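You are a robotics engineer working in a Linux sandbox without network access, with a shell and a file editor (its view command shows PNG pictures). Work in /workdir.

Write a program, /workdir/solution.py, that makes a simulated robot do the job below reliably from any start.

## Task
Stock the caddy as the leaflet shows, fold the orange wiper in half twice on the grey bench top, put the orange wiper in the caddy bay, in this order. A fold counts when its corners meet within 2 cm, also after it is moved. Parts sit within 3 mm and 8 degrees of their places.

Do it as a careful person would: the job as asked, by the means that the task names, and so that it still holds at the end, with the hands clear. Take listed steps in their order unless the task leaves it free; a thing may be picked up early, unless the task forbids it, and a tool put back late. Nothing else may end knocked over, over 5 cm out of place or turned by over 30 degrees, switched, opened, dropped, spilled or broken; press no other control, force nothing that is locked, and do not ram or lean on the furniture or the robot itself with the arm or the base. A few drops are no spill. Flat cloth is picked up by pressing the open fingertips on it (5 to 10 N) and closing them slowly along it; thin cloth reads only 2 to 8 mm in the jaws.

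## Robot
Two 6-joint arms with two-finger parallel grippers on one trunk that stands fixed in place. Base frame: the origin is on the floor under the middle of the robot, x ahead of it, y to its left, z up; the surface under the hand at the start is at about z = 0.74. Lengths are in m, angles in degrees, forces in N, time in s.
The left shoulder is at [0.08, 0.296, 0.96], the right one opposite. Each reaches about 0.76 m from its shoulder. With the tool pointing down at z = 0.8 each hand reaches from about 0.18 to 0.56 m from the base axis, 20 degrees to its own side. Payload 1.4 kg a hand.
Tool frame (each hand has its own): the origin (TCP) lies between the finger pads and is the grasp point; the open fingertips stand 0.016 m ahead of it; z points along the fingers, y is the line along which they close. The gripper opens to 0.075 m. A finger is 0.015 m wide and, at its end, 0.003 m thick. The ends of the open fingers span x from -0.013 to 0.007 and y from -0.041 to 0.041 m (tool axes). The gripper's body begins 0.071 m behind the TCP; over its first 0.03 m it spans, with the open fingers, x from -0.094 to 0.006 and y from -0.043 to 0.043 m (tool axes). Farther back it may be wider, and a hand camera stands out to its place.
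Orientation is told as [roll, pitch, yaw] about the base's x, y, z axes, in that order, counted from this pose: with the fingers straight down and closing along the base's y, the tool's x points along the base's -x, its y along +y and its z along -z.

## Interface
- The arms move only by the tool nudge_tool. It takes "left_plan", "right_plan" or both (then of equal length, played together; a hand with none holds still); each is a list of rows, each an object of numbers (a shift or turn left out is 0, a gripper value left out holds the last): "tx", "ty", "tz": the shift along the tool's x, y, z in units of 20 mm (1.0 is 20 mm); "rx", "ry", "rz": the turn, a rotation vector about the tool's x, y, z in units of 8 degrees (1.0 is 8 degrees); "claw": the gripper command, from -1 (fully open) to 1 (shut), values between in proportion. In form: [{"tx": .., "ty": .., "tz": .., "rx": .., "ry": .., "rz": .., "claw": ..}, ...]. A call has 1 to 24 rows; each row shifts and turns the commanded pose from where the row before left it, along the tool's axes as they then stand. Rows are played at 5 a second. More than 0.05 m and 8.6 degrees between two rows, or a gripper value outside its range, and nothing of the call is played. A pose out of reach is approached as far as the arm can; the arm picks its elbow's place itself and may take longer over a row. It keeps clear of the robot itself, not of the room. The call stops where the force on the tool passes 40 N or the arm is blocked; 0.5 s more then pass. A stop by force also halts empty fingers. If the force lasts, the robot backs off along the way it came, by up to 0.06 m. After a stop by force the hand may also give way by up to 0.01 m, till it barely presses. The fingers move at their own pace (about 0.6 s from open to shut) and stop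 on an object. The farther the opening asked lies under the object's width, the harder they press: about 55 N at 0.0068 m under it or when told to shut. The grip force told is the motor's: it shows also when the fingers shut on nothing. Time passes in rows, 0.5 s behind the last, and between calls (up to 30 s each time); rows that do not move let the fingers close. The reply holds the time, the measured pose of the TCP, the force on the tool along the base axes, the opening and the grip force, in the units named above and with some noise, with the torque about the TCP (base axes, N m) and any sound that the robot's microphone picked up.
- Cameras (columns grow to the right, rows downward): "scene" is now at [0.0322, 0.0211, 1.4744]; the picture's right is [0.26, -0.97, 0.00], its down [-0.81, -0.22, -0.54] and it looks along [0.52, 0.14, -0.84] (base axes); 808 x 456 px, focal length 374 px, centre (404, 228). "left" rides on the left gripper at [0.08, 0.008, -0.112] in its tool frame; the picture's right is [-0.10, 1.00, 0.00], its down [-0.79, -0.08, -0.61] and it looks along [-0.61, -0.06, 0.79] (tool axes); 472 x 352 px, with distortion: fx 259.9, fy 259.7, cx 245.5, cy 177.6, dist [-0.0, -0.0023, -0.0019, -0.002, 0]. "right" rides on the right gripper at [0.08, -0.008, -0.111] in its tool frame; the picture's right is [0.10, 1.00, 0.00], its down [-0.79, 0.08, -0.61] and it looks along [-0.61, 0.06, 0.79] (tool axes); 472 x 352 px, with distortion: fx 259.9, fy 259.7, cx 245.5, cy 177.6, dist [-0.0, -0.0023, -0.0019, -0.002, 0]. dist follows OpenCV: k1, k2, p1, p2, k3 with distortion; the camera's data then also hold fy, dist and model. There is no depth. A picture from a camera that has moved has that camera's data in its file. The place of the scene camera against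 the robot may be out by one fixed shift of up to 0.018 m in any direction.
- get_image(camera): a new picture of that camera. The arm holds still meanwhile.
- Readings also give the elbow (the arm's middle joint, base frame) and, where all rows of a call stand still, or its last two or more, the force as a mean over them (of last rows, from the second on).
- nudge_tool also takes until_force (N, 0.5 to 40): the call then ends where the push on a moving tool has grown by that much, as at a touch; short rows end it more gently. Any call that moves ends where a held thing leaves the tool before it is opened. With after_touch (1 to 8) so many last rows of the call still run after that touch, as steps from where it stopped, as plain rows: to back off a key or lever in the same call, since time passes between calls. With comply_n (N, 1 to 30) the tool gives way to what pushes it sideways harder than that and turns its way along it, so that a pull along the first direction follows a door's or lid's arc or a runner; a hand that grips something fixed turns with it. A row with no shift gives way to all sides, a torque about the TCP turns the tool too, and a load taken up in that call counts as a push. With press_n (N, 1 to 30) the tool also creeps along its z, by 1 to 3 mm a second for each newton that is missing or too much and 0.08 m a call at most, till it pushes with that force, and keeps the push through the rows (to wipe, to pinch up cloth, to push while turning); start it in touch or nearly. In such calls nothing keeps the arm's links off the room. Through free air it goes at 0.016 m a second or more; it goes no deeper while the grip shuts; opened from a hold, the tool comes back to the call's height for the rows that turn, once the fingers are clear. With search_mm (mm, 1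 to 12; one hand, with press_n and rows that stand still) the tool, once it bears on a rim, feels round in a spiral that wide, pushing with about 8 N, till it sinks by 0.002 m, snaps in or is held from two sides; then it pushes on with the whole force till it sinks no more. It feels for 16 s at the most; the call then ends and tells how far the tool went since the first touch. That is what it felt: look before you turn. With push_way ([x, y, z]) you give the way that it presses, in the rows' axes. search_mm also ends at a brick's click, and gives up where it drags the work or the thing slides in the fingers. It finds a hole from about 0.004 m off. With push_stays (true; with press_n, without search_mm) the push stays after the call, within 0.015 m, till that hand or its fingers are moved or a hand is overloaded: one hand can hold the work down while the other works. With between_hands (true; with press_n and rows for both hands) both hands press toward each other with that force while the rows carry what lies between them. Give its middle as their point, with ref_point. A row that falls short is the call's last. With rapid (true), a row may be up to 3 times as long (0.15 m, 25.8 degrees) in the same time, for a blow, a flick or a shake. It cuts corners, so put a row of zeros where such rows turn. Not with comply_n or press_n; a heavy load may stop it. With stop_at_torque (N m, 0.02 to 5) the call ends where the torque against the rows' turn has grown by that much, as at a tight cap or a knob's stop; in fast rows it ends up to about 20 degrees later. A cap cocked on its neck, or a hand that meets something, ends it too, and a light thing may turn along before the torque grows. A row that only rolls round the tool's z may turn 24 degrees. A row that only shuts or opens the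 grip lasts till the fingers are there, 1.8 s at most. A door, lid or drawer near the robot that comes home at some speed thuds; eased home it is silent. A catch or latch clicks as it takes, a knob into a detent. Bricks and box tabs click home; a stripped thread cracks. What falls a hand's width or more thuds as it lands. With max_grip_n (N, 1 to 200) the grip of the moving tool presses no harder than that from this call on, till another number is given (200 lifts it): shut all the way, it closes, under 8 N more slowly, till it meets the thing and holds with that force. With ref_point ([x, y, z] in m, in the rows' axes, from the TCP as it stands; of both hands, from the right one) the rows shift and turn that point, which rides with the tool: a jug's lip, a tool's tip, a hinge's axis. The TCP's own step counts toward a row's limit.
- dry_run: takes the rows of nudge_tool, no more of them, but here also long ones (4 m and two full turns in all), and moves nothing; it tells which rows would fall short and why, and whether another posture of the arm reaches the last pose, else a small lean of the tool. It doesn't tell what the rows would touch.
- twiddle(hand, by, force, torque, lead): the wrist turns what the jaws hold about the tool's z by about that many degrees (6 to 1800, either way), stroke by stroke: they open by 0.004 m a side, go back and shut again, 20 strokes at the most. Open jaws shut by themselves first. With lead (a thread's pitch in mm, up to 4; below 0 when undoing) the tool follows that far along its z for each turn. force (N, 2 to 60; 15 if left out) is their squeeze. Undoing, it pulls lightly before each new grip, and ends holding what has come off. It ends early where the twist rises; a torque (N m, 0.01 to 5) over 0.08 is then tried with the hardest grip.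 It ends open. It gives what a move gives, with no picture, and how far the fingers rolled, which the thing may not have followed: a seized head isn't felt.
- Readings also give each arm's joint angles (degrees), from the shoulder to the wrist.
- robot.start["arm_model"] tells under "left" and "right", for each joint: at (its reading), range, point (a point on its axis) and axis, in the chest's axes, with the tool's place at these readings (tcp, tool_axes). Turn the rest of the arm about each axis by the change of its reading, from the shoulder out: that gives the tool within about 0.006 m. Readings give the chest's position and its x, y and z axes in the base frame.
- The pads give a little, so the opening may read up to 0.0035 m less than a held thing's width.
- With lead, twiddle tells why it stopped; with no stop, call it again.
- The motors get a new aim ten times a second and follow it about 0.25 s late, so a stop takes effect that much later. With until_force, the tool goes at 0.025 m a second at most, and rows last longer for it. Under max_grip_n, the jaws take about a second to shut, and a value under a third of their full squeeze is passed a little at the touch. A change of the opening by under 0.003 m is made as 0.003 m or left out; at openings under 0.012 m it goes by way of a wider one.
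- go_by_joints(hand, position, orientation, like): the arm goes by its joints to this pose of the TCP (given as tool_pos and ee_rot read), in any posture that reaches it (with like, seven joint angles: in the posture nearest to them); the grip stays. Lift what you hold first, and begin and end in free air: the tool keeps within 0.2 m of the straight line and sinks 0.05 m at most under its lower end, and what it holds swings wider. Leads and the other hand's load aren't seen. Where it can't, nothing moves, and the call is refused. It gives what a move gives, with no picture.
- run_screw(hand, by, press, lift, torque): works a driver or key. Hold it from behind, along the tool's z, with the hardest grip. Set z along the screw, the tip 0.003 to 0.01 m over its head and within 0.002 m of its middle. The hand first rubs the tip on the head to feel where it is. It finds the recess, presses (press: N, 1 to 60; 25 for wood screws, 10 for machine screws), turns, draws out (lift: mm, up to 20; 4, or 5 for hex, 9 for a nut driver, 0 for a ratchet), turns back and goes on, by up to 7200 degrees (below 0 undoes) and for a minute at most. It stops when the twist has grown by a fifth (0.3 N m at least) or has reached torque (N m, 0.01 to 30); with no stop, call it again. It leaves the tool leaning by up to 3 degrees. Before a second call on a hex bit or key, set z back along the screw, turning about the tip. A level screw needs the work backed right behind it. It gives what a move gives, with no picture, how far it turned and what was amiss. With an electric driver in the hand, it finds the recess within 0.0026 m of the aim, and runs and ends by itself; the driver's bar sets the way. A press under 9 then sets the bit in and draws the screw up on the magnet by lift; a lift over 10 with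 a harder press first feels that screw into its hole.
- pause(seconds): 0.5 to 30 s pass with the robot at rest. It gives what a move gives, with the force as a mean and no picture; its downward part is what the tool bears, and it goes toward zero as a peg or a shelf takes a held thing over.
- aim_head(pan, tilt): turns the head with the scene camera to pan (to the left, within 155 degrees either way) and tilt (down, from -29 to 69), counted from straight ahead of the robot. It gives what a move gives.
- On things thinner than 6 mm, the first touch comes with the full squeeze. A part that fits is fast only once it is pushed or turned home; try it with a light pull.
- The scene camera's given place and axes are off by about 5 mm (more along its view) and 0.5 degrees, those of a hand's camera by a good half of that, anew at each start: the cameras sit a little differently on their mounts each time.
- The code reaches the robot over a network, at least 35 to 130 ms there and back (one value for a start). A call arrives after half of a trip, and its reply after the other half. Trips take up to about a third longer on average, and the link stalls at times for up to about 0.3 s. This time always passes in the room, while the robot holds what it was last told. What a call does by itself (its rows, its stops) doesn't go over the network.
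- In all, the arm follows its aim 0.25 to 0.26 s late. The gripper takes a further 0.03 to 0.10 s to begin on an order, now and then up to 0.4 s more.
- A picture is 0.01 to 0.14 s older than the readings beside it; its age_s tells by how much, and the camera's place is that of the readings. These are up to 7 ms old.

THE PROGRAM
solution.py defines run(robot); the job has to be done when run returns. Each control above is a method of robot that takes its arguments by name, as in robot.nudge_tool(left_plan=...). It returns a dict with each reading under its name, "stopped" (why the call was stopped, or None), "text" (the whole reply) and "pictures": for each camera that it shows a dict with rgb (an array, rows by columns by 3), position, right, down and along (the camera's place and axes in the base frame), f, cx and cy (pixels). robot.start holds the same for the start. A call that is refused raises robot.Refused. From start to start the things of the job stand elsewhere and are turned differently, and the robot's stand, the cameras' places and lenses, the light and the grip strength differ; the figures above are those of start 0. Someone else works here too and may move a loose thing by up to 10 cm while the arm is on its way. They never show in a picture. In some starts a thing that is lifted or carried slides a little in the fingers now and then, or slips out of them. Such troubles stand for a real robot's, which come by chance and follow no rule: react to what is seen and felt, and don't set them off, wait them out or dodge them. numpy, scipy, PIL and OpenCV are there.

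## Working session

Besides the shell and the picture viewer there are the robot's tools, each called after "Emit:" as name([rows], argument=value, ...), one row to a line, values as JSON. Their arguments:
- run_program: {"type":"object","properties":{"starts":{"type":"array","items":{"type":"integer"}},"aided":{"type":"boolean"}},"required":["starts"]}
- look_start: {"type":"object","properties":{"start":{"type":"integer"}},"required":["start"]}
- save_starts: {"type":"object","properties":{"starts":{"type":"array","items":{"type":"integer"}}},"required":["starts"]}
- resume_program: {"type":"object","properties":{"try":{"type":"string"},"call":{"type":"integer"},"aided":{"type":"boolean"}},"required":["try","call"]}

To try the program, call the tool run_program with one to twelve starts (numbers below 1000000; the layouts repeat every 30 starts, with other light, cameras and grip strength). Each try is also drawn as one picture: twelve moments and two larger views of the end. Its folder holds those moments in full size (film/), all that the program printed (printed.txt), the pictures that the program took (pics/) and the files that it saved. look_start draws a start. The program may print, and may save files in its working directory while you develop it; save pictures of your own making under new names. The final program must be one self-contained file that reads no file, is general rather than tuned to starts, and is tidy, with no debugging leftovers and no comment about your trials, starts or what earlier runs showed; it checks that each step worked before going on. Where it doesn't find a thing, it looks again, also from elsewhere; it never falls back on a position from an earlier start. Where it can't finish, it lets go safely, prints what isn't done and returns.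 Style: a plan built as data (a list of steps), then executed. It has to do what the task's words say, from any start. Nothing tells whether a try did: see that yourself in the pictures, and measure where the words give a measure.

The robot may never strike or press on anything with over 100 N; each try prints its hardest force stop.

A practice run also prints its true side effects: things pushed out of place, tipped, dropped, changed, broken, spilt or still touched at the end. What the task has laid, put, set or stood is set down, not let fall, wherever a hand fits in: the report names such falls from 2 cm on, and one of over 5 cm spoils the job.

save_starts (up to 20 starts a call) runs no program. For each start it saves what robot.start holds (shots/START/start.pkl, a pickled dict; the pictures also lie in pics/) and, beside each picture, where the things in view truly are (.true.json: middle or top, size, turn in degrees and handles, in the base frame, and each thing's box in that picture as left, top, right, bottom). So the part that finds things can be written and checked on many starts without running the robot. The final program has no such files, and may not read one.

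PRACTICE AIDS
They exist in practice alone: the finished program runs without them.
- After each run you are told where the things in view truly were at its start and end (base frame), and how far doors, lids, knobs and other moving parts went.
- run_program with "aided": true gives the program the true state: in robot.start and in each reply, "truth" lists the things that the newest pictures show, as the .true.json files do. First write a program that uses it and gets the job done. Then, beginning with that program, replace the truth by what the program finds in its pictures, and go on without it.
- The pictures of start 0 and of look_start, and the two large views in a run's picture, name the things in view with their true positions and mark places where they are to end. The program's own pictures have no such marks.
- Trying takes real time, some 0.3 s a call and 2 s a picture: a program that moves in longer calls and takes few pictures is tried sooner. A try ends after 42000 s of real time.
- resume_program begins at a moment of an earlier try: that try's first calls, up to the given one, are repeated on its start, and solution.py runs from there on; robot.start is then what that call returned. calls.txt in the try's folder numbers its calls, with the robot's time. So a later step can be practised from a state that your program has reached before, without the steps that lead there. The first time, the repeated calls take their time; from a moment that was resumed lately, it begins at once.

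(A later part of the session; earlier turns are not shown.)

View /workdir/view/v.png

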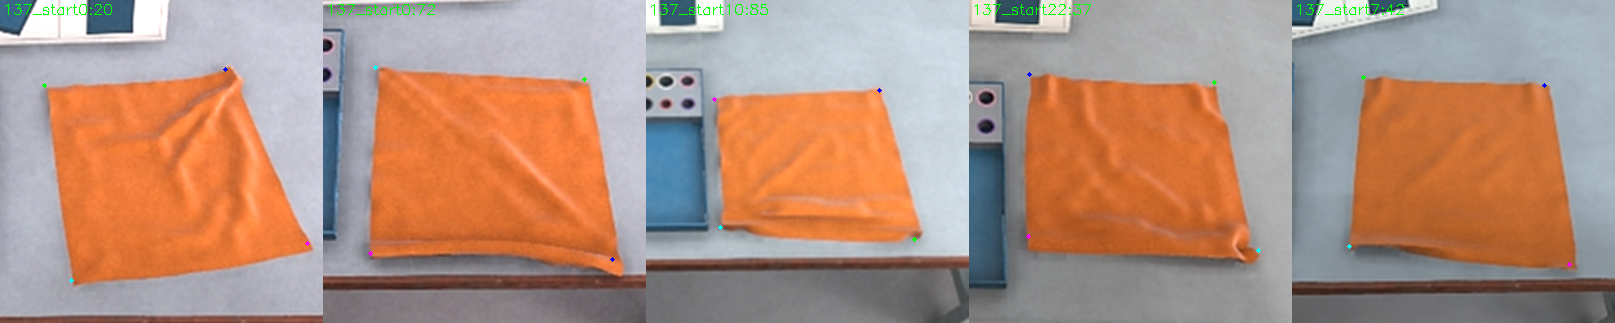

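```bash
cd /workdir/dev; for f in $(ls -tr old_66*.py old_fold*.py); do echo "== $f"; grep -A1 -E "^def (fold|turn|stow|flip|lay_|cross|swing|press|smooth_out|trim|nudge|tug)" $f | grep '"""' | cut -c1-200; done; cat q11a.txt | tail -32
```

```text
== old_fold1.py
    """Take one hem and lay it on the opposite one; sides tells at which side each hand takes it."""
== old_fold2.py
    """Lay the raised hem on the one that lies on the bench."""
    """Where the near end of the first crease is to lie: beside the caddy, in reach of both hands."""
    """Lift the open wiper by a hem, draw half of it onto the bench and lay the other half on it."""
    """Lift the near end of the folded strip until its middle has come to that place, and lay it on the far end."""
== old_66.py
    """Lift the cloth by a hem, draw its lower half onto the bench up to a goal and lay the hem on it."""
    """Lift the folded cloth by the middle of its last crease and draw it out flat on the floor of the bay."""
    """Where the hems of the first fold are to meet: beside the caddy, in reach of both hands."""
== old_66b.py
    """Lift the cloth by a hem, draw its lower half onto the bench up to a goal and lay the hem on it."""
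    """Where the near left corner of the folded wiper is to lie, so that the hands have most room along its crease."""
    """Lift the flat cloth by the middles of its side edges and lay it out doubled, its crease toward the caddy."""
== old_66_folding.py
    """Draw the hanging cloth's free end onto the bench, and again while its plies land apart."""
    """Lift the doubled cloth by its near end, draw its lower half onto the bench and lay the held end on the free one."""
    """Lift the folded cloth by its open end and lay it in the bay, crease first."""
    """Where the near end of the folded wiper leaves the hands most room, also along its long crease if asked."""
    """Lift the flat cloth by the middles of its side edges and lay it out doubled, its crease toward the caddy."""
== old_66c.py
    """Lift the flat cloth by the middles of its side edges and lay it out doubled, its crease toward the caddy."""
    """Lift the doubled cloth by its middle and lay it out with the new crease nearest."""
== old_66d.py
    """Lift the cloth by its far corners, draw its lower half onto the bench and lay the held corners on the free ones."""
== old_66e.py
    """Lift the flat cloth by the middles of its side edges and lay it out doubled, its crease toward the caddy."""
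    """Lift the doubled cloth by its middle and lay it out with the new crease nearest."""
== old_66f.py
    """Lift the flat cloth by the middles of its side edges and lay it out doubled, the crease nearest."""
    """Bring the doubled cloth's left end over onto its right one, low and with its edge curled up."""
    """Lift the folded cloth by its open end and lay it out in the bay, from the left to the right."""
== old_66g.py
    """Take the near hem, draw the cloth back until its far half lies smooth and in reach, and bring the hem over."""
    """Bring the doubled cloth's left end over onto its right one, low and with its edge curled up."""
    """Lift the folded cloth by its open end and lay it out in the bay, from the left to the right."""
== old_66h.py
    """Lead held cloth over a way toward aims, find the goal edge from close by, and let the cloth fall onto it."""
    """Take the near hem, draw the cloth back until its far hem is in reach, and bring the near one over."""
    """Bring the doubled cloth's left end over onto its right one, low and with its edge curled up."""
    """Lift the folded cloth by its open end and lay it out in the bay, from the left to the right."""
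== old_66i.py
    """Lead held cloth over a way toward aims, find the goal edge from close by, and let the cloth fall onto it."""
    """Take the near hem, draw the cloth back until its far hem is in reach, and bring the near one over."""
    """Bring the doubled cloth's left end over onto its right one, low and with its edge curled up."""
    """Lift the folded cloth by its second crease until its plies hang straight, and lay it out toward a heading."""
== old_66j.py
    """Hang the cloth from its near edge, lay its lower half out from a place, and bring the held edge back onto the lower one."""
    """Fold sideways, so that an end of the doubled cloth faces the robot."""
== old_66k.py
    """Lift the cloth by its middle line until the halves hang, and lay them down with an end toward the robot."""
    """Hang the doubled cloth from its near corners, lay its lower half out, and bring the held corners back onto the lower ones."""
    """Hang the folded cloth from its near corners and lay it out in the bay, toward the robot."""
== old_66l.py
    """Lift the cloth by its middle line until the halves hang, and lay them down with an end toward the robot."""
    """Lift the doubled cloth by its waist until the halves hang, and lay them down with the corners toward the robot."""
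    """Hang the folded cloth from its near corners and lay it out in the bay, toward the robot."""
== old_66m.py
    """Lift the cloth by its middle line until the halves hang, and lay them down with an end toward the robot."""
    """Hang the doubled cloth from its near edge, lay its lower half out, and bring the held edge back onto the lower one."""
    """Hang the folded cloth from its near edge and lay it out in the bay, toward the robot."""
14 brass  r 0.43 ang -151 wall 0.23 z 0.74 ['50/95', '0/9'] 13
2 oil bo r 0.62 ang -55 wall 0.36 z 0.74 ['1/50', '1/8'] 12
3 polish r 0.51 ang 176 wall 0.2 z 0.74 ['0/60', '6/24'] 13
3 bristl r 0.52 ang -140 wall 0.15 z 0.74 ['0/15'] 1
13 loupe r 0.49 ang -171 wall 0.18 z 0.74 ['0/21'] 2
26 swab t r 0.37 ang -139 wall 0.24 z 0.74 ['FAIL'] 1
24 grease r 0.72 ang -80 wall 0.1 z 0.74 ['FAIL'] 0
26 spirit r 0.33 ang -74 wall 0.11 z 0.74 ['5/42', '0/8'] 21
29 grease r 0.39 ang -27 wall 0.26 z 0.74 ['79/140', '7/21'] 8
28 no-go  r 0.43 ang -57 wall 0.33 z 0.744 ['10/18'] 1
26 grease r 0.54 ang 67 wall 0.26 z 0.74 ['32/75', '0/9'] 13
4 polish r 0.32 ang 121 wall 0.07 z 0.74 ['0/48', '2/11'] 16
15 oil bo r 0.44 ang -75 wall 0.22 z 0.74 ['6/37'] 2
5 go gau r 0.37 ang -137 wall 0.19 z 0.74 ['0/45', '1/9'] 13
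17 brass  r 0.65 ang 85 wall 0.28 z 0.74 ['FAIL'] 1
12 grease r 0.41 ang -148 wall 0.35 z 0.744 ['2/27'] 1
27 spirit r 0.75 ang 143 wall 0.17 z 0.74 ['FAIL'] 1
28 polish r 0.27 ang 134 wall 0.13 z 0.74 ['0/55', '0/22'] 14
```

```bash
cd /workdir/dev; wc -l src/*.py; cat src/62_handling.py
```

```text
   107 src/00_head.py
   307 src/10_arm.py
   105 src/20_view.py
   148 src/25_things.py
   286 src/30_deck.py
   167 src/35_parts.py
   195 src/40_room.py
   212 src/45_survey.py
   309 src/50_stocking.py
   123 src/60_wiper.py
   202 src/62_handling.py
   201 src/64_spreading.py
   231 src/66_folding.py
  2593 total
# ---------------------------------------------------------------- handling the wiper

PLEAT_OPENING = 0.040
SHUT = 0.0
# Openings of the jaws: empty, the least with a good hold, the most with one ply, the most with any cloth.
EMPTY, THINNEST, ONE_PLY, THICKEST = 0.0002, 0.0008, 0.0031, 0.018


@dataclass
class Pinch:
    """A grip on flat cloth: the place between the open fingertips and the way from the first to the second.

    Fingertips that stand on the cloth draw its top ply into a pleat; on the bench astride a corner they
    gather all plies. The hand moves by drift while its fingers close. facing, if given,
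    tells which way round the hand has to stand. The second fingertip stands higher than the first by rise.
    """

    place: np.ndarray
    way: np.ndarray
    opening: float = PLEAT_OPENING
    drift: np.ndarray = field(default_factory=lambda: np.zeros(3))
    facing: np.ndarray = None
    cost: float = 0.0
    rise: float = 0.0
    weight: float = 7.0
    most_lean: int = 55

    def at(self, opening):
        return self.place + self.drift * max(1 - opening / self.opening, 0)

    def moved(self, motion):
        turn = motion[:3, :3]
        return replace(self, place=carry(motion, self.place), way=turn @ self.way, drift=turn @ self.drift,
                       facing=None if self.facing is None else turn @ self.facing)


@dataclass
class Hold:
    """A pinch and the hand's heading and lean for it."""

    pinch: Pinch
    heading: float
    lean: float
    cost: float = 0.0

    @property
    def axes(self):
        return tool_axes(self.heading, self.lean)

    def pose(self, opening=FULL_OPENING):
        roll = np.cross(self.pinch.way, UP) * self.pinch.rise / np.clip(opening + 0.003, 0.016, self.pinch.opening)
        return at_tip(self.pinch.at(opening), Rotation.from_rotvec(roll).as_matrix() @ self.axes)

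    def moved(self, motion):
        return replace(self, pinch=self.pinch.moved(motion), heading=self.heading + heading_of(motion[:3, 0]))


def taking(start, turn, end):
    """The level motion that takes one point to another and turns about it."""
    return pose_of(end) @ turn_about_z(turn) @ pose_of(-start)


def tips(rig, hands=SIDE):
    return {hand: tip_of(rig.arms[hand].pose) for hand in hands}


def holds_for(room, hand, pinch, motions):
    """The ways in which a hand can take a pinch and undo it after motions, each with the arm's balls there."""
    holds = [Hold(replace(pinch, facing=level(heading)), heading, lean, pinch.cost + (lean / 25) ** 2)
             for heading in wrapped(heading_of(pinch.way) + np.array([-90, 90])) for lean in range(-20, pinch.most_lean + 1, 5)
             if pinch.facing is None or pinch.facing @ level(heading) > -1e-6]
    poses = np.array([[hold.pose(), hold.pose(0), shifted(hold.pose(), 0.04 * UP)] for hold in holds])
    poses = np.concatenate([poses] + [motion @ poses for motion in motions], 1)
    points, axes = poses[..., :3, 3], poses[..., :3, :3]
    fits = room.arms[hand].reaches(points, axes, 0.012, 5).all(1)
    twists = wrapped(heading_of(axes[..., 1]) - 90 - heading_of(points - arm_root(hand)))
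    balls = [arm_balls(hand, points[:, k], axes[:, k], pinch.opening * (k % 3 != 1)) for k in range(poses.shape[1])]
    costs = crowding(np.min([room.clearance(each) for each in balls], 0), 0.015) + ((twists / 70) ** 4).max(1)
    return [(replace(holds[k], cost=holds[k].cost + costs[k]), [(middles[k], radii) for middles, radii in balls])
            for k in np.flatnonzero(fits & (costs < 100))]


def best_holds(room, pinches, idle=None, motions=()):
    """The cheapest holds, out of several pinches for each hand, that keep the arms apart; and their cost.

    idle holds the balls of an arm that stays where it is.
    """
    options = [[option for pinch in some for option in holds_for(room, hand, pinch, motions)] for hand, some in pinches.items()]
    choices = [(sum(hold.cost for hold, _ in each), *zip(*each)) for each in product(*options)]
    best, least = None, 200
    for cost, holds, balls in sorted(choices, key=lambda choice: choice[0]):
        if cost < least:
            cost += crowding(min(map(balls_apart, balls[0], repeat(idle) if idle else balls[1])) - 0.012, 0.025)
        if cost < least:
            best, least = dict(zip(pinches, holds)), cost
    return best, least


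def choose_holds(room, pinches, idle=None, motions=()):
    holds, cost = best_holds(room, pinches, idle, motions)
    if holds is None:
        raise Trouble("the hands cannot take the wiper where it lies")
    dbg('chosen', round(cost, 1), [(round(h.heading), h.lean, h.pinch.place[:2]) for h in holds.values()])  #dbg
    return holds


def hover_over(rig, room, holds, height):
    travel(rig, room, {hand: shifted(hold.pose(), height * UP) for hand, hold in holds.items()},
           jaws={hand: hold.pinch.opening for hand, hold in holds.items()})


def touch_down(rig, poses, weights):
    """Bring fingertips straight down until they press with their weights; returns how far off they are."""
    rig.settle({hand: shifted(pose, 0.009 * UP) for hand, pose in poses.items()}, within=0.002, step=0.02)
    rig.press({hand: [shifted(pose, z * UP) for z in (0.006, 0.003, 0.001, 0, 0)] for hand, pose in poses.items()},
              {hand: [-share * weights[hand] * UP for share in (0, 0, 0, 0.5, 1)] for hand in poses})
    misses = {hand: tips(rig)[hand] - tip_of(pose) for hand, pose in poses.items()}
    dbg('touch', {hand: (np.round(1e3 * misses[hand], 1), rig.arms[hand].force) for hand in poses})  #dbg
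    return {hand: np.clip(miss, (-0.01, -0.01, -0.004), (0.01, 0.01, 0.03)) for hand, miss in misses.items()}


def lift_off(rig, weights, height=0.025, opening=None):
    """Take the weights off the fingertips before they rise, so that they do not skid."""
    rises, shares = (0, 0, 0.003, 0.01, height), (0.6, 0.2, 0, 0, 0)
    rig.press({hand: [shifted(rig.arms[hand].pose, rise * UP) for rise in rises] for hand in weights},
              {hand: [-share * weight * UP for share in shares] for hand, weight in weights.items()},
              None if opening is None else dict.fromkeys(weights, [opening] * len(rises)))


def close_on(rig, holds):
    """Press the fingertips on the cloth, close them along it and lift; returns the holds as they came about."""
    weights = {hand: hold.pinch.weight for hand, hold in holds.items()}
    misses = touch_down(rig, {hand: hold.pose() for hand, hold in holds.items()}, weights)
    for until, push in ((0.014, 3.3), (SHUT, 1.6)):
        for _ in range(3):
            count = int(max(max(rig.arms[hand].opening for hand in holds) - until, 0) / 0.0036) + 1
            openings = {hand: line(rig.arms[hand].opening, until, count) for hand in holds}
            ways = {hand: [shifted(hold.pose(each), misses[hand]) if hold.pinch.drift.any() else hold.pose() for each in openings[hand]]
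                    for hand, hold in holds.items()}
            forces = {hand: [push * unit(hold.pinch.drift) - weights[hand] * UP] * count for hand, hold in holds.items()}
            if not rig.press(ways, forces, openings):
                break
    lift_off(rig, weights, opening=SHUT)
    [rig.look(hand) for hand in holds]; W('closed')  #dbg
    dbg('closed', [rig.arms[hand].opening for hand in holds])  #dbg
    if not all(THINNEST <= rig.arms[hand].opening < THICKEST for hand in holds):
        raise Trouble("the fingers did not catch the wiper")
    return {hand: hold.moved(pose_of(at_height(misses[hand], 0))) for hand, hold in holds.items()}


def lead_wiper(rig, room, tracks, ends, shares=None, step=0.025, **options):
    """Lead fingertips along equally long lists of points while the hands turn toward end axes."""
    wishes = {}
    for hand, track in tracks.items():
        start = rig.arms[hand].pose
        end = at_tip(track[-1], ends[hand])
        shares = line(0, 1, len(track)) if shares is None else shares
        wishes[hand] = [at_tip(point, turning(hand, start, end, share)) for point, share in zip(track, shares)]
    follow(rig, room, wishes, step=step, **options)
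    if any(rig.arms[hand].opening < EMPTY for hand in tracks):
        raise Trouble("the wiper slipped out of the fingers")


def line(start, end, count):
    return np.linspace(start, end, count + 1)[1:]


def carry_wiper(rig, room, tops, axes, **options):
    """Lift the held cloth and bring the fingertips to their tops, turning it on the way."""
    starts = tips(rig, tops)
    first, last = (np.mean(list(each.values()), 0) for each in (starts, tops))
    shares = line(0, 1, 10)
    late, early = np.clip(1.6 * shares - 0.6, 0, 1), np.minimum(2 * shares, 1)
    across, up = (late, early) if last[2] > first[2] + 0.05 else (shares, shares**3)
    middles = first + (last - first) * np.c_[across, across, up]
    tracks = {}
    for hand in tops:
        out, goal = starts[hand] - first, tops[hand] - last
        turns = heading_of(out) + wrapped(heading_of(goal) - heading_of(out)) * across
        spans = line(np.linalg.norm(out[:2]), np.linalg.norm(goal[:2]), len(shares))
        tracks[hand] = middles + level(turns) * spans[:, None] + shares[:, None] * goal[2] * UP
    lead_wiper(rig, room, tracks, axes, across, step=0.03, rest=3, **options)


def span_of(rig):
    return np.linalg.norm(np.subtract(*tips(rig).values()))


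def park(rig, room, hands=SIDE):
    travel(rig, room, {hand: park_pose(hand) for hand in hands})


def let_go(rig, room, hands=SIDE):
    """Bring held cloth down well within the bench's edge, open the hands and take them out of the way."""
    holding = {hand: tip for hand, tip in tips(rig, hands).items() if rig.arms[hand].opening < THICKEST and tip[2] > WIPER_Z + 0.035}
    with suppress(Trouble):
        if holding:
            inward = max(room.front + 0.15 - min(tip[0] for tip in holding.values()), 0) * level(0)
            tracks = {hand: [tip + inward / 2, *line(tip + inward, at_height(tip + inward, WIPER_Z + 0.02), 4)] for hand, tip in holding.items()}
            lead_wiper(rig, room, tracks, {hand: rig.arms[hand].pose[:3, :3] for hand in holding})
    rig.shift(dict.fromkeys(hands, 0.003 * UP), jaws=dict.fromkeys(hands, PLEAT_OPENING), rest=2)
    park(rig, room, hands)
```

```bash
cd /workdir/dev; cat src/66_folding.py; cat loop.py
```

```text
# ---------------------------------------------------------------- folding the wiper

HALF_SIDE = WIPER_SIDE / 2
TAUT, SHORT, GATHER_DEPTH = 0.003, 0.016, {1: 0.032, 2: 0.036, 4: 0.044}
# Stations of a held edge: how far it is inward of its place, and how high.
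DRAWING = [(0.292, 0.303), (0.231, 0.256), (0.165, 0.216), (0.099, 0.161), (0.05, 0.099), (0.017, 0.047), (0, 0.008)]
HALF_DRAWING = [(0.09, 0.15), (0.085, 0.105), (0.065, 0.085), (0.04, 0.062), (0.02, 0.04), (0.006, 0.022), (0, 0.008)]
TRAILING = [(0.215, 0.165), (0.19, 0.128), (0.15, 0.112), (0.11, 0.095), (0.07, 0.068), (0.03, 0.035), (0, 0.012)]
FLIPPING = [[(0.24, 0.045), (0.205, 0.078), (0.155, 0.095), (0.105, 0.085)], [(0.065, 0.058)], [(0.03, 0.036), (0.01, 0.024), (0, 0.012)]]
END_GAP = 0.02


@dataclass
class Hem:
    """An edge of the wiper with a corner for each hand. The cloth lies ahead of it, or behind it if it is mirrored."""

    corners: dict
    mirrored: bool = False

    @classmethod
    def near(cls, outline, heading=180):
        """The side of a four-sided outline that faces a heading."""
        return cls({hand: outline.frame[(outline.frame @ level(heading - 45 * side)).argmax()] for hand, side in SIDE.items()})

    @classmethod
    def running(cls, corner, heading, length, mirrored=False):
        return cls({"left": corner, "right": corner + length * level(heading)}, mirrored)

    @property
    def middle(self):
        return np.mean(list(self.corners.values()), 0)

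    @property
    def length(self):
        return np.linalg.norm(self.corners["right"] - self.corners["left"])

    @property
    def along(self):
        return unit(self.corners["right"] - self.corners["left"])

    @property
    def inward(self):
        return np.cross(UP, self.along) * (-1 if self.mirrored else 1)


def smooth_hem(outline, far, depth, within):
    """The near or far hem, if it has its full length and the cloth lies smooth for a depth behind it."""
    for left, right in permutations(outline.corners, 2):
        hem = Hem({"left": left.point, "right": right.point}, far)
        offsets = (outline.points[outline.sure] - hem.middle) @ np.c_[hem.along, hem.inward]
        along, inward = offsets[offsets[:, 1] < depth].T
        flaws = [abs(hem.length - WIPER_SIDE), left.blunt, right.blunt, np.abs(np.minimum(HALF_SIDE - np.abs(along), inward)).max()]
        if hem.along[1] < -0.75 and max(flaws) < 0.1: dbg('hem', far, np.round(flaws, 3), round(outline.area / WIPER_SIDE**2, 2))  #dbg
        if hem.along[1] < -0.75 and max(flaws) < within:
            return hem


def near_hem(outline, within=0.02):
    return smooth_hem(outline, False, 0.04, within)


def far_hem(outline):
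    return smooth_hem(outline, True, 0.07, 0.014)


def edge_gathers(hem, hand, plies=1, gap=0.006):
    """Pinches that take all plies of an edge near a corner: one fingertip pins them, the other sweeps along the bench."""
    opening, inside = GATHER_DEPTH[plies] + 0.008, SIDE[hand] * hem.along
    place = at_height(hem.corners[hand] + (opening / 2 - 0.008) * hem.inward, BENCH_Z + 0.0005 + 0.0008 * plies)
    return [Pinch(place + (gap + more) * inside, hem.inward, opening, hem.inward * opening / 2, facing * inside, rise=0.0024 * plies - 0.001, weight=4.5)
            for facing, more in ((1, 0), (-1, 0.015))]


def middle_pleats(line, hand):
    """Pleats that raise the end of a line across the cloth."""
    inside = SIDE[hand] * line.along
    return [Pinch(line.corners[hand] + gap * inside, level(heading_of(line.inward) + turn), facing=facing * inside, cost=(turn / 10) ** 2)
            for facing, gap in ((1, 0.01), (-1, 0.024)) for turn in (0, -15, 15, -30, 30) if facing == SIDE[hand]]


def hem_holds(room, hem, pinches_at):
    """Holds for both hands at the ends of an edge, or None."""
    if hem is None or min(corner[0] for corner in hem.corners.values()) < room.front + 0.008:
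        return None
    holds, cost = best_holds(room, {hand: pinches_at(hem, hand) for hand in SIDE})
    dbg('chosen', cost, holds and [(round(h.heading), h.lean) for h in holds.values()])  #dbg
    return holds if cost < 40 else None


def middle_line(room, outline):
    """The line across the middle of the open cloth and the holds for its ends; or None."""
    near, far = near_hem(outline), far_hem(outline)
    if near and far:
        middle = Hem({hand: (near.corners[hand] + far.corners[hand]) / 2 - 0.004 * near.inward for hand in SIDE})
        holds = hem_holds(room, middle, middle_pleats)
        return holds and (middle, holds)


def lies_flat(room, outline):
    """Whether the cloth lies open and square, where the hands can take it."""
    return bool(outline.area > 0.88 * WIPER_SIDE**2 and middle_line(room, outline))


def lies_halved(room, outline):
    return bool(outline.misfit(HALF_SIDE, WIPER_SIDE) < 0.022 and Hem.near(outline).length > 1.5 * HALF_SIDE)


def lies_quartered(room, outline):
    return bool(outline.misfit(HALF_SIDE, HALF_SIDE) < 0.035 and hem_holds(room, Hem.near(outline), partial(edge_gathers, plies=4)))


def lies_in_bay(room, outline):
    offsets = carry(np.linalg.inv(room.caddy), outline.points) - BAY_MIDDLE
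    return outline.misfit(HALF_SIDE, HALF_SIDE) < 0.025 and np.abs(offsets[:, :2]).max() < BAY_HALF + 0.008


def corner_offsets(outline, hem, corner, depth, within=0.025):
    """How far inward of a hem's expected corner its edge and, for a depth, its side show; None for what is hidden."""
    offsets = (outline.points[outline.sure] - hem.corners[corner]) @ np.c_[hem.inward, SIDE[corner] * hem.along]
    found = [None, None]
    for axis, last in enumerate((0.075, depth)):
        run = offsets[:, 1 - axis] - (found[0] or 0)
        near = (np.abs(offsets[:, axis]) < within) & (run > 0.006) & (run < last)
        if near.sum() > 10:
            found[axis] = np.median(offsets[near, axis])
    dbg('edge off', corner, found)  #dbg
    return found


def sight_edge(rig, edge, within=0.025, depth=0.045):
    """The edge with its corners where the hands' cameras show them."""
    corners = {}
    for hand, corner in edge.corners.items():
        across, along = corner_offsets(Outline(rig.look(hand), corner), edge, hand, depth, within)
        corners[hand] = corner + (across or 0) * edge.inward + (along or 0) * SIDE[hand] * edge.along
    return replace(edge, corners=corners)


def take_hem(rig, room, hem, holds, sighted=True):
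    """Take an edge, sighted again from close by; tells the holds and how far each lies along it from its middle, and inward."""
    if holds is None:
        raise Trouble("the hands cannot take the wiper where it lies")
    hover_over(rig, room, holds, 0.04)
    seen = sight_edge(rig, hem) if sighted else hem
    holds = close_on(rig, {hand: hold.moved(pose_of(seen.corners[hand] - hem.corners[hand])) for hand, hold in holds.items()})
    offsets = {hand: (hold.pinch.at(0) - seen.middle) @ np.c_[seen.along, seen.inward] for hand, hold in holds.items()}
    return holds, {hand: offset - [SIDE[hand] * TAUT, 0] for hand, offset in offsets.items()}


def hinged(along):
    """The stiffness of hands that turn most easily about an edge."""
    return np.r_[6 - 5.5 * along[:2] ** 2, 3]


def tracks_over(place, offsets, stations):
    """Ways for both hands through stations: distances inward of their places on an edge, and heights."""
    return {hand: place.middle + offset @ [place.along, place.inward] + np.asarray(stations) @ [place.inward, UP] for hand, offset in offsets.items()}


def hang_and_lay(rig, room, hem, holds, offsets, place, stations):
    """Lift a held edge to the first station over a place and go through the others; tells the hands' axes for that place."""
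    turn = turn_about_z(wrapped(heading_of(place.along) - heading_of(hem.along)))
    axes, tracks = {hand: hold.moved(turn).axes for hand, hold in holds.items()}, tracks_over(place, offsets, stations)
    carry_wiper(rig, room, {hand: track[0] for hand, track in tracks.items()}, axes, stiffness=hinged(unit(hem.along + place.along)))
    rig.look('scene'); FE('hanging')  #dbg
    lead_wiper(rig, room, {hand: track[1:] for hand, track in tracks.items()}, axes, stiffness=hinged(place.along))
    return axes


def open_along(rig, way, weight, opening=0.04, hands=SIDE):
    """Open the hands while they move along a way by half of their opening, and lift them."""
    [rig.look(hand) for hand in hands]; FE('down')  #dbg
    openings = line(0.003, opening, 8)
    rig.press({hand: [shifted(rig.arms[hand].pose, each / 2 * way) for each in openings] for hand in hands},
              dict.fromkeys(hands, [weight * (0.7 * way - UP)] * len(openings)), dict.fromkeys(hands, openings))
    lift_off(rig, dict.fromkeys(hands, weight), 0.045)


def draw_back(rig, room, near, holds):
    """Hang the open cloth from its near hem and lay it out toward the robot."""
    place = Hem.running(working_corner(room) + [0.006, 0.015, 0], -92, WIPER_SIDE)
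    holds, offsets = take_hem(rig, room, near, holds)
    axes = hang_and_lay(rig, room, near, holds, offsets, place, DRAWING)
    ends = tracks_over(place, offsets, [0, BENCH_Z - WIPER_Z])
    touch_down(rig, {hand: at_tip(end, axes[hand]) for hand, end in ends.items()}, dict.fromkeys(SIDE, 3.0))
    open_along(rig, -place.inward, 3.0)


def fold_first(rig, room, outline):
    """Lift the cloth by its middle line until the halves hang, and lay them down with their corners toward the robot."""
    middle, holds = middle_line(room, outline)
    place = Hem.running(working_corner(room) + [0.15, -0.005, 0], -90, WIPER_SIDE, mirrored=True)
    holds, offsets = take_hem(rig, room, middle, holds, sighted=False)
    hang_and_lay(rig, room, middle, holds, offsets, place, TRAILING)
    open_along(rig, -place.inward, 0.0)


def sight_corner(rig, hand, hem, corner, within=0.025, depth=0.045):
    """The edge moved to where a hand's camera shows one of its corners."""
    across, along = corner_offsets(Outline(rig.look(hand), hem.corners[corner]), hem, corner, depth, within)
    shift = (across or 0) * hem.inward + (along or 0) * SIDE[corner] * hem.along
    return replace(hem, corners={each: point + shift for each, point in hem.corners.items()})


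def fold_second(rig, room, outline):
    """Take the corners at the doubled cloth's right end and bring them over onto those at its left end."""
    end, goal = Hem.near(outline, -90), Hem.near(outline, 90)
    holds = choose_holds(room, {"right": edge_gathers(end, "left", 2, END_GAP)[:1]}, rig.arms["left"].balls)
    hover_over(rig, room, holds, 0.04)
    seen = sight_corner(rig, "right", end, "left")
    hold = close_on(rig, {"right": holds["right"].moved(pose_of(seen.middle - end.middle))})["right"]
    reach = (hold.pinch.at(0) - seen.corners["left"]) @ end.along
    for stations in FLIPPING:
        track = goal.corners["right"] - reach * goal.along + (np.array(stations) + [SHORT, 0]) @ [goal.inward, UP]
        lead_wiper(rig, room, {"right": track}, {"right": hold.axes}, stiffness=hinged(goal.along), step=0.02, rest=2)
        rig.look('scene'); W('flip')  #dbg
        if stations is not FLIPPING[-1]:
            goal = sight_corner(rig, "right", goal, "right", 0.025, 0.03)
    rig.settle({"right": at_tip(track[-1], rig.arms["right"].pose[:3, :3])}, within=0.003, tries=1)
    dbg('aims', goal.corners["right"], track[-1], tips(rig))  #dbg
    open_along(rig, -goal.inward, 0.0, hands=["right"])


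def stow_wiper(rig, room, outline):
    """Hang the folded cloth from its near edge and lay it out in the bay, toward the robot."""
    near = Hem.near(outline)
    corner = at_height(carry(room.caddy, BAY_MIDDLE + [-0.082, near.length / 2, 0]), BAY_Z + 0.002)
    place = Hem.running(corner, heading_of(room.caddy[:3, 0]) - 90, near.length)
    holds, offsets = take_hem(rig, room, near, hem_holds(room, near, partial(edge_gathers, plies=4)))
    hang_and_lay(rig, room, near, holds, offsets, place, HALF_DRAWING)
    open_along(rig, -place.inward, 0.0, 0.03)
STEPS=[('spread',spread_wiper,lies_flat),('fold1',fold_first,lies_halved),('fold2',fold_second,lies_quartered),('stow',stow_wiper,lies_in_bay)]
def cloth_loop(rig,room,index,until,steps=99,strict=False):
    o=survey(rig,'start')
    while _D.time<until and steps:
        name,do,check=STEPS[index]; steps-=1
        top=index
        try:
            do(rig,room,o); park(rig,room)
        except Trouble as e:
            dbg('TROUBLE',name,e); let_go(rig,room); top=max(index-1,0)
        o=survey(rig,name)
        if name in('fold1','turn'): SE('')
        holding=next((k for k in range(top,-1,-1) if STEPS[k][2](room,o)),-1)
        dbg('RESULT',room.goes[-1].replace(' ','') if name=='spread' else name,holding==index)
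        if strict and holding<index and name!='spread': return
        index=holding+1
        if index==len(STEPS): dbg('DONE'); return
```

```bash
cd /workdir/dev; cat src/60_wiper.py src/64_spreading.py
```

```text
# ---------------------------------------------------------------- seeing the wiper

WIPER_SIDE = 0.292
WIPER_Z = BENCH_Z + 0.002
WIPER_CHART = Chart((0.10, -0.85), (0.90, 0.40), 0.001)


def wiper_cover(view):
    """For each pixel the share that the wiper takes up."""
    red, green, blue = np.moveaxis(view.smooth + 5, -1, 0)
    orange = (red > 2.0 * blue) & (red > 1.45 * green) & (green > 1.27 * blue)
    core = ndimage.binary_opening(orange, np.ones((4, 4)))
    if core.sum() < 250:
        raise Trouble("the wiper is not seen")
    warm = view.rgb[..., 1] - view.rgb[..., 2]
    usual = blurred(warm * core, 4) / np.maximum(blurred(core, 4), 1e-6)
    usual = np.where(ndimage.binary_dilation(core, iterations=12), usual, np.inf)
    return np.where(core, 1, np.clip(warm / np.maximum(usual, 0.5 * np.median(warm[core])), 0, 1)).astype(np.float32)


@dataclass
class Corner:
    """Where two straight stretches of an outline meet: their directions from there, their lengths."""

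    point: np.ndarray
    ways: np.ndarray
    lengths: np.ndarray
    blunt: float
    index: int

    @property
    def angle(self):
        return np.degrees(np.arccos(self.ways[0] @ self.ways[1]))


def line_through(points):
    """The middle and direction of the line that fits points, and their greatest distance from it."""
    offsets = points - points.mean(0)
    way = np.linalg.svd(offsets, full_matrices=False)[2][0]
    return points.mean(0), way * np.sign(way @ offsets[-1]), np.abs(np.cross(offsets, way)[:, 2]).max()


def crossing(a, a_way, b, b_way):
    return a + a_way * np.cross(b - a, b_way)[2] / np.cross(a_way, b_way)[2]


class Outline:
    """The wiper's outline as if it all lay at one height, counter-clockwise from above.

    With near, it is the outline of the piece that shows most around that point.
    """

    def __init__(self, view, near=None, z=WIPER_Z):
        pixels = view.project(WIPER_CHART.points(z))
        self.seen = ~cover(view, grow=3, arms=False)(WIPER_CHART.points(z))
        mask = (view.sample(pixels, blurred(wiper_cover(view), 0.5)) > 0.5) & self.seen
        around = True if near is None else np.linalg.norm(WIPER_CHART.points(near[2]) - near, axis=-1) < 0.07
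        self.mask = ndimage.binary_fill_holes(largest_patch(mask, around))
        if self.mask.sum() < 1000:
            raise Trouble("the wiper is not on the bench")
        border = cv2.findContours(self.mask.astype(np.uint8), cv2.RETR_EXTERNAL, cv2.CHAIN_APPROX_NONE)[0][0]
        places = ndimage.gaussian_filter1d(WIPER_CHART.place(border[:, 0, ::-1]), 1.5, axis=0, mode="wrap")
        run = np.cumsum(np.linalg.norm(places - np.roll(places, 1, 0), axis=1))
        even = np.arange(0, run[-1], 0.001)
        self.points = np.c_[np.stack([np.interp(even, run, each) for each in places.T], 1), np.full(len(even), z)]
        self.sure = WIPER_CHART.read(ndimage.minimum_filter(self.seen, 7), self.points) > 0.5
        self.sure &= ~cover(view)(self.points)
        self.area = self.mask.sum() * WIPER_CHART.cell**2
        self.middle = at_height(WIPER_CHART.place(np.argwhere(self.mask).mean(0)), z)

    def farthest(self, heading):
        return self.points[(self.points @ level(heading)).argmax()]

    def inward_at(self, tip):
        """The heading from a tip of the outline into the cloth."""
        return heading_of(self.points[np.linalg.norm(self.points - tip, axis=1) < 0.03].mean(0) - tip)

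    @cached_property
    def depth(self):
        return ndimage.distance_transform_edt(self.mask) * WIPER_CHART.cell

    @cached_property
    def corners(self):
        before, after = (unit(np.roll(self.points, shift, 0) - self.points) for shift in (20, -20))
        bend = np.degrees(np.arctan2(np.cross(-before, after)[:, 2], -(before * after).sum(1)))
        corners = []
        for index in np.flatnonzero((bend == ndimage.maximum_filter1d(bend, 41, mode="wrap")) & (bend > 45)):
            sides = [(index + way * np.arange(8, 320)) % len(bend) for way in (1, -1)]
            if not all(self.sure[side[5:22]].all() for side in sides):
                continue
            lengths = [max(n for n in range(20, 313, 4) if n == 20 or line_through(self.points[side[:n]])[2] < 0.004)
                       for side in sides]
            (a, a_way, _), (b, b_way, _) = (line_through(self.points[side[:min(n, 50)]]) for side, n in zip(sides, lengths))
            point = crossing(a, a_way, b, b_way)
            corners.append(Corner(point, np.array([a_way, b_way]), (np.array(lengths) + 8) / 1000,
                                  np.linalg.norm(self.points - point, axis=1).min(), index))
        return corners

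    @cached_property
    def frame(self):
        """The corners of the four straight lines that fit best, counter-clockwise."""
        corners = np.c_[cv2.boxPoints(cv2.minAreaRect(self.points[:, :2].astype(np.float32))), [self.middle[2]] * 4]
        corners = corners[np.argsort(heading_of(corners - self.middle))]
        for reach in (0.04, 0.015, 0.008):
            lines = []
            for start, side in zip(corners, np.roll(corners, -1, 0) - corners):
                share = (self.points - start) @ side / (side @ side)
                near = (np.abs(share - 0.5) < 0.42) & (np.abs(np.cross(self.points - start, unit(side))[:, 2]) < reach)
                lines.append(line_through(self.points[near])[:2] if near.sum() > 20 else (start, unit(side)))
            corners = np.array([crossing(*lines[k - 1], *lines[k]) for k in range(4)])
        return corners

    def misfit(self, length, width):
        """By how much the outline departs from a rectangle of this size."""
        sides = np.roll(self.frame, -1, 0) - self.frame
        lengths = np.linalg.norm(sides, axis=1)
        outside = np.cross(self.points[:, None] - self.frame, unit(sides))[..., 2].max(1)
        skew = abs(unit(sides[0] - sides[2]) @ (sides[1] - sides[3])) / 2
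        dbg('misfit', lengths, round(outside.max(), 4), round(outside.min(), 4), round(skew, 4))  #dbg
        return max(min(np.abs(lengths - np.roll([length, width] * 2, k)).max() for k in (0, 1)),
                   outside.max(), -outside.min() / 2, skew / 2)


# ---------------------------------------------------------------- spreading the wiper out

SIDE_GAP = 0.04
TIP_DEPTH = 0.019
DIAGONAL = WIPER_SIDE * np.sqrt(2)
# Ways of fingertips that lay cloth out, from hanging free to lying: the distance to go and the height, in lengths of the cloth.
LONG_WAY = [(1.22, 1.1), (1.02, 0.93), (0.79, 0.78), (0.53, 0.53), (0.27, 0.27)]


def working_corner(room):
    """Where the near left corner of the wiper is to lie: beside the caddy, in reach of both hands."""
    return np.array([max(room.front + 0.015, 0.275), min(room.caddy[1, 3] - CADDY_HALF[1] - SIDE_GAP, 0), WIPER_Z])


def pleats_near(room, outline, tip, hem=None, inset=0.011):
    """For some directions, or along a hem, the pleat nearest to a tip that has both fingertips on the cloth."""
    places = Chart(tip - 0.1, tip + 0.1, 0.002).points(WIPER_Z).reshape(-1, 3)
    places[:, 0] = np.maximum(places[:, 0], max(room.front + 0.012, 0.262))
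    pinches, inward = [], outline.inward_at(tip)
    headings = inward + np.arange(-75, 90, 30) if hem is None else [heading_of(hem * (hem @ level(inward)))]
    for way in level(np.array(headings)):
        draw = way * PLEAT_OPENING / 2
        inside = np.minimum(*(WIPER_CHART.read(outline.depth, places + side * draw) for side in (-1, 1)))
        costs = np.linalg.norm(places - tip, axis=1) + 5 * np.maximum(inset - inside, 0)
        pinches.append(Pinch(places[costs.argmin()], way, drift=draw, cost=costs.min() / 0.01))
    return pinches


def gathers_near(room, outline, tip):
    """For some directions the pinch that stands astride a tip and pushes its edges together."""
    offsets = outline.points[np.linalg.norm(outline.points - tip, axis=1) < 0.03] - tip
    pinches = []
    for turn, facing in product((0, -15, 15, -30, 30), (1, -1)):
        ahead, across = level(outline.inward_at(tip) + turn + np.array([0, 90]))
        depth = TIP_DEPTH - 0.004 * facing
        sides = offsets[offsets @ ahead < depth + 0.002] @ across
        place = at_height(tip + (depth - 0.008) * ahead + across * (sides.min() + sides.max()) / 2, BENCH_Z)
        pinches.append(Pinch(place, across, max(np.ptp(sides), 0.02) + 0.016, 0.008 * ahead, facing * ahead,
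                             (turn / 12) ** 2, weight=4.5))
    return pinches


def take_tips(rig, room, outline, wanted, pinches_near):
    """Pinch tips of the outline where a look from close by shows them; tells the heading of the cloth from each hand's own."""
    idle = next((arm.balls for hand, arm in rig.arms.items() if hand not in wanted), None)
    pinches = {hand: pinches_near(room, outline, tip) for hand, tip in wanted.items()}
    holds = choose_holds(room, pinches, idle)
    hover_over(rig, room, holds, 0.06)
    for hand, tip in wanted.items():
        closer = Outline(rig.look(hand), holds[hand].pinch.place)
        near = np.linalg.norm(closer.points - tip, axis=1) < 0.035
        if not near.any():
            raise Trouble("the wiper is not where it was")
        nearest = np.flatnonzero(near)[(closer.points[near] @ level(outline.inward_at(tip))).argmin()]
        dbg('closer', hand, tip[:2], np.round(1e3 * (closer.points[nearest] - tip)[:2]), closer.sure[nearest])  #dbg
        if closer.sure[nearest] and pinches_near is gathers_near:
            pinches[hand] = gathers_near(room, closer, closer.points[nearest])
        elif closer.sure[nearest]:
            pinches[hand] = [pinch.moved(pose_of(closer.points[nearest] - tip)) for pinch in pinches[hand]]
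        pinches[hand] = [replace(pinch, facing=level(holds[hand].heading)) for pinch in pinches[hand]
                         if pinch.facing is None or pinch.facing @ level(holds[hand].heading) > 0]
    holds = choose_holds(room, pinches, idle)
    hover_over(rig, room, holds, 0.03)
    close_on(rig, holds)
    return {hand: outline.inward_at(tip) - holds[hand].heading for hand, tip in wanted.items()}


def take_one_ply(rig, room, hand, heading, choices):
    """Pinch the tip that points toward a heading; again and in other ways while that takes no ply or several."""
    for left, pinches_near in reversed(list(enumerate(reversed(choices)))):
        outline = Outline(rig.look("scene"))
        try:
            twists = take_tips(rig, room, outline, {hand: outline.farthest(heading)}, pinches_near)
            if rig.arms[hand].opening < ONE_PLY or not left:
                return twists
        except Trouble:
            if not left:
                raise
        let_go(rig, room, [hand])


def track_to(end, heading, length, way):
    return np.array([at_height(end - length * back * level(heading), WIPER_Z + length * up) for back, up in way] + [end])


def stretch(rig):
    """Draw the hands apart until the cloth between them is taut."""
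    gain = 1
    while gain > 0.011 and span_of(rig) < DIAGONAL - 0.03:
        before = span_of(rig)
        rig.shift({"right": 0.022 * level(-90)}, step=0.012)
        gain = span_of(rig) - before
        dbg('stretch', round(before, 3), round(gain, 3), [arm.force[1] for arm in rig.arms.values()], [arm.opening for arm in rig.arms.values()])  #dbg


def lay_out(rig, room, twists, end, heading, length):
    """Lift held cloth of a length until it hangs free and draw it out toward a heading, with the hands turned to let it trail.

    The left hand, or else the right one, comes down at the end; two hands keep the cloth taut between them.
    """
    track, both = track_to(end, heading, length, LONG_WAY), len(twists) == 2
    track[0, 2] = max(track[0, 2], WIPER_Z + 0.31)
    aside, axes = {"left": 0 * UP, "right": both * span_of(rig) * level(-90)}, {}
    for hand, twist in twists.items():
        radials = heading_of(track + aside[hand] - arm_root(hand))
        trail, most = heading + 180 + 45 * both * SIDE[hand] * np.cos(np.radians(heading)), 100 - np.ptp(radials) / 2
        axes[hand] = tool_axes(radials.mean() + np.clip(wrapped(trail - twist - radials.mean()), -most, most), 0)
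    carry_wiper(rig, room, {hand: track[0] + aside[hand] for hand in twists}, axes)
    if both:
        stretch(rig)
        aside["right"] = (span_of(rig) - 0.004) * level(-90)
    rig.look('scene'); W('hanging')  #dbg
    lead_wiper(rig, room, {hand: track[1:] + aside[hand] for hand in twists}, axes)


def lay_hem(rig, room, twists, heading):
    """Lay cloth that both hands hold by a hem out flat, away from the robot or toward it, and let go."""
    lay_out(rig, room, twists, working_corner(room) + ([0.29, -0.02, 0.02] if heading == 0 else [0.02, -0.03, 0.015]), heading, 0.255)
    let_go(rig, room)


def unfold(rig, room, heading):
    """Open the cloth corner by corner: what trails behind when it is drawn out is one of its own corners."""
    start, length = working_corner(room) + 0.015 * UP, DIAGONAL - TIP_DEPTH
    for count in range(5):
        twists = take_one_ply(rig, room, "right", heading, (gathers_near, pleats_near))
        lay_out(rig, room, twists, start + [0.12, -0.07 - length, 0], -90, length - 0.02)
        offsets = Outline(rig.look("scene")).points - tips(rig)["right"]
        trailing = offsets[np.linalg.norm(offsets, axis=1).argmax()]
        heading = heading_of(trailing)
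        dbg('# drawn', np.linalg.norm(trailing)); W('drawn')  #dbg
        if np.linalg.norm(trailing) > length - 0.055 - 0.015 * count:
            break
        let_go(rig, room)
    else:
        raise Trouble("the wiper does not fall open")
    twists |= take_one_ply(rig, room, "left", heading, (gathers_near, pleats_near))
    lay_out(rig, room, twists, start + [0.02, -0.03, 0], 180, DIAGONAL / 2)
    let_go(rig, room, ["right"])
    rig.look('scene'); dbg('# triangle'); W('triangle')  #dbg
    twists |= take_one_ply(rig, room, "right", 0, [partial(pleats_near, inset=inset) for inset in (0.02, 0.04, 0.011)])
    lay_hem(rig, room, twists, 0)


def tip_cost(room, corner):
    """How little a tip of the outline promises to be one of the cloth's own corners."""
    return corner.blunt / 0.01 + abs(corner.angle - 90) / 20 + 0.03 / corner.lengths.min() + 5 * (corner.point[0] < room.front)


def rate_hem(room, outline, left, right):
    """How little two tips promise to be the ends of one hem, and the heading that the cloth is best laid out to from them."""
    span = right.point - left.point
    count = (right.index - left.index) % len(outline.points)
    rims = np.split(np.roll(outline.points, -left.index, 0) - left.point, [count])
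    near, far = (np.abs(np.cross(rim, unit(span))[:, 2]).max() for rim in rims)
    cost = min(near, far) / 0.015 + abs(np.linalg.norm(span) - WIPER_SIDE) / 0.02 + tip_cost(room, left) + tip_cost(room, right)
    return cost + (wrapped(heading_of(span) + 90) / 70) ** 4 + 4 * (near < far), 180 * (near < far)


def hem_to_smooth(room, outline):
    """The heading and the ends for the most promising hem that the hands can take, or None."""
    hems = [(*rate_hem(room, outline, *pair), *(corner.point for corner in pair)) for pair in permutations(outline.corners, 2)]
    for cost, heading, left, right in sorted(hems, key=lambda hem: hem[0]):
        dbg('hem cost', round(cost, 1), heading, left, right)  #dbg
        if cost > 11 or outline.area < 0.04:
            return None
        if best_holds(room, {hand: pleats_near(room, outline, tip, right - left) for hand, tip in zip(SIDE, (left, right))})[0]:
            return heading, left, right


def fetch_back(rig, room, outline):
    """Take cloth that lies on the caddy, or where its tips cannot be had, to the free part of the bench."""
    places = outline.middle + np.r_[np.zeros((1, 3)), 0.04 * level(np.arange(0, 360, 60))] + 0.006 * UP
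    pleats = [Pinch(place, level(heading), cost=1e3 * np.sum((place - outline.middle) ** 2))
              for place in places[WIPER_CHART.read(outline.depth, places) > 0.015] for heading in range(0, 180, 30)]
    holds = choose_holds(room, {"right": pleats}, rig.arms["left"].balls)
    hover_over(rig, room, holds, 0.05)
    close_on(rig, holds)
    lay_out(rig, room, {"right": 90 - holds["right"].heading}, working_corner(room) + [0.12, -0.3, 0.015], -90, 0.22)
    let_go(rig, room)


def spread_wiper(rig, room, outline):
    """One go at getting the cloth flat, by the means that its outline and the goes so far suggest."""
    near, hem, goes = near_hem(outline, 0.03), hem_to_smooth(room, outline), room.goes
    holds = near and outline.area > 0.45 * WIPER_SIDE**2 and hem_holds(room, near, edge_gathers)
    if outline.middle[1] > room.caddy[1, 3] - CADDY_HALF[1] or goes[-3:] == ["unfold"] * 3:
        goes.append("fetch")
        fetch_back(rig, room, outline)
    elif holds and goes[-3:] != ["draw back"] * 3:
        goes.append("draw back")
        draw_back(rig, room, near, holds)
    elif hem and goes[-3:] != ["smooth"] * 3:
        goes.append("smooth")
        heading, left, right = hem
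        twists = take_tips(rig, room, outline, {"left": left, "right": right}, partial(pleats_near, hem=right - left))
        lay_hem(rig, room, twists, heading)
    else:
        best = min(outline.corners, key=lambda corner: tip_cost(room, corner), default=None)
        goes.append("unfold")
        unfold(rig, room, heading_of(best.point - outline.middle) if goes[:-1] and best else -125)
```

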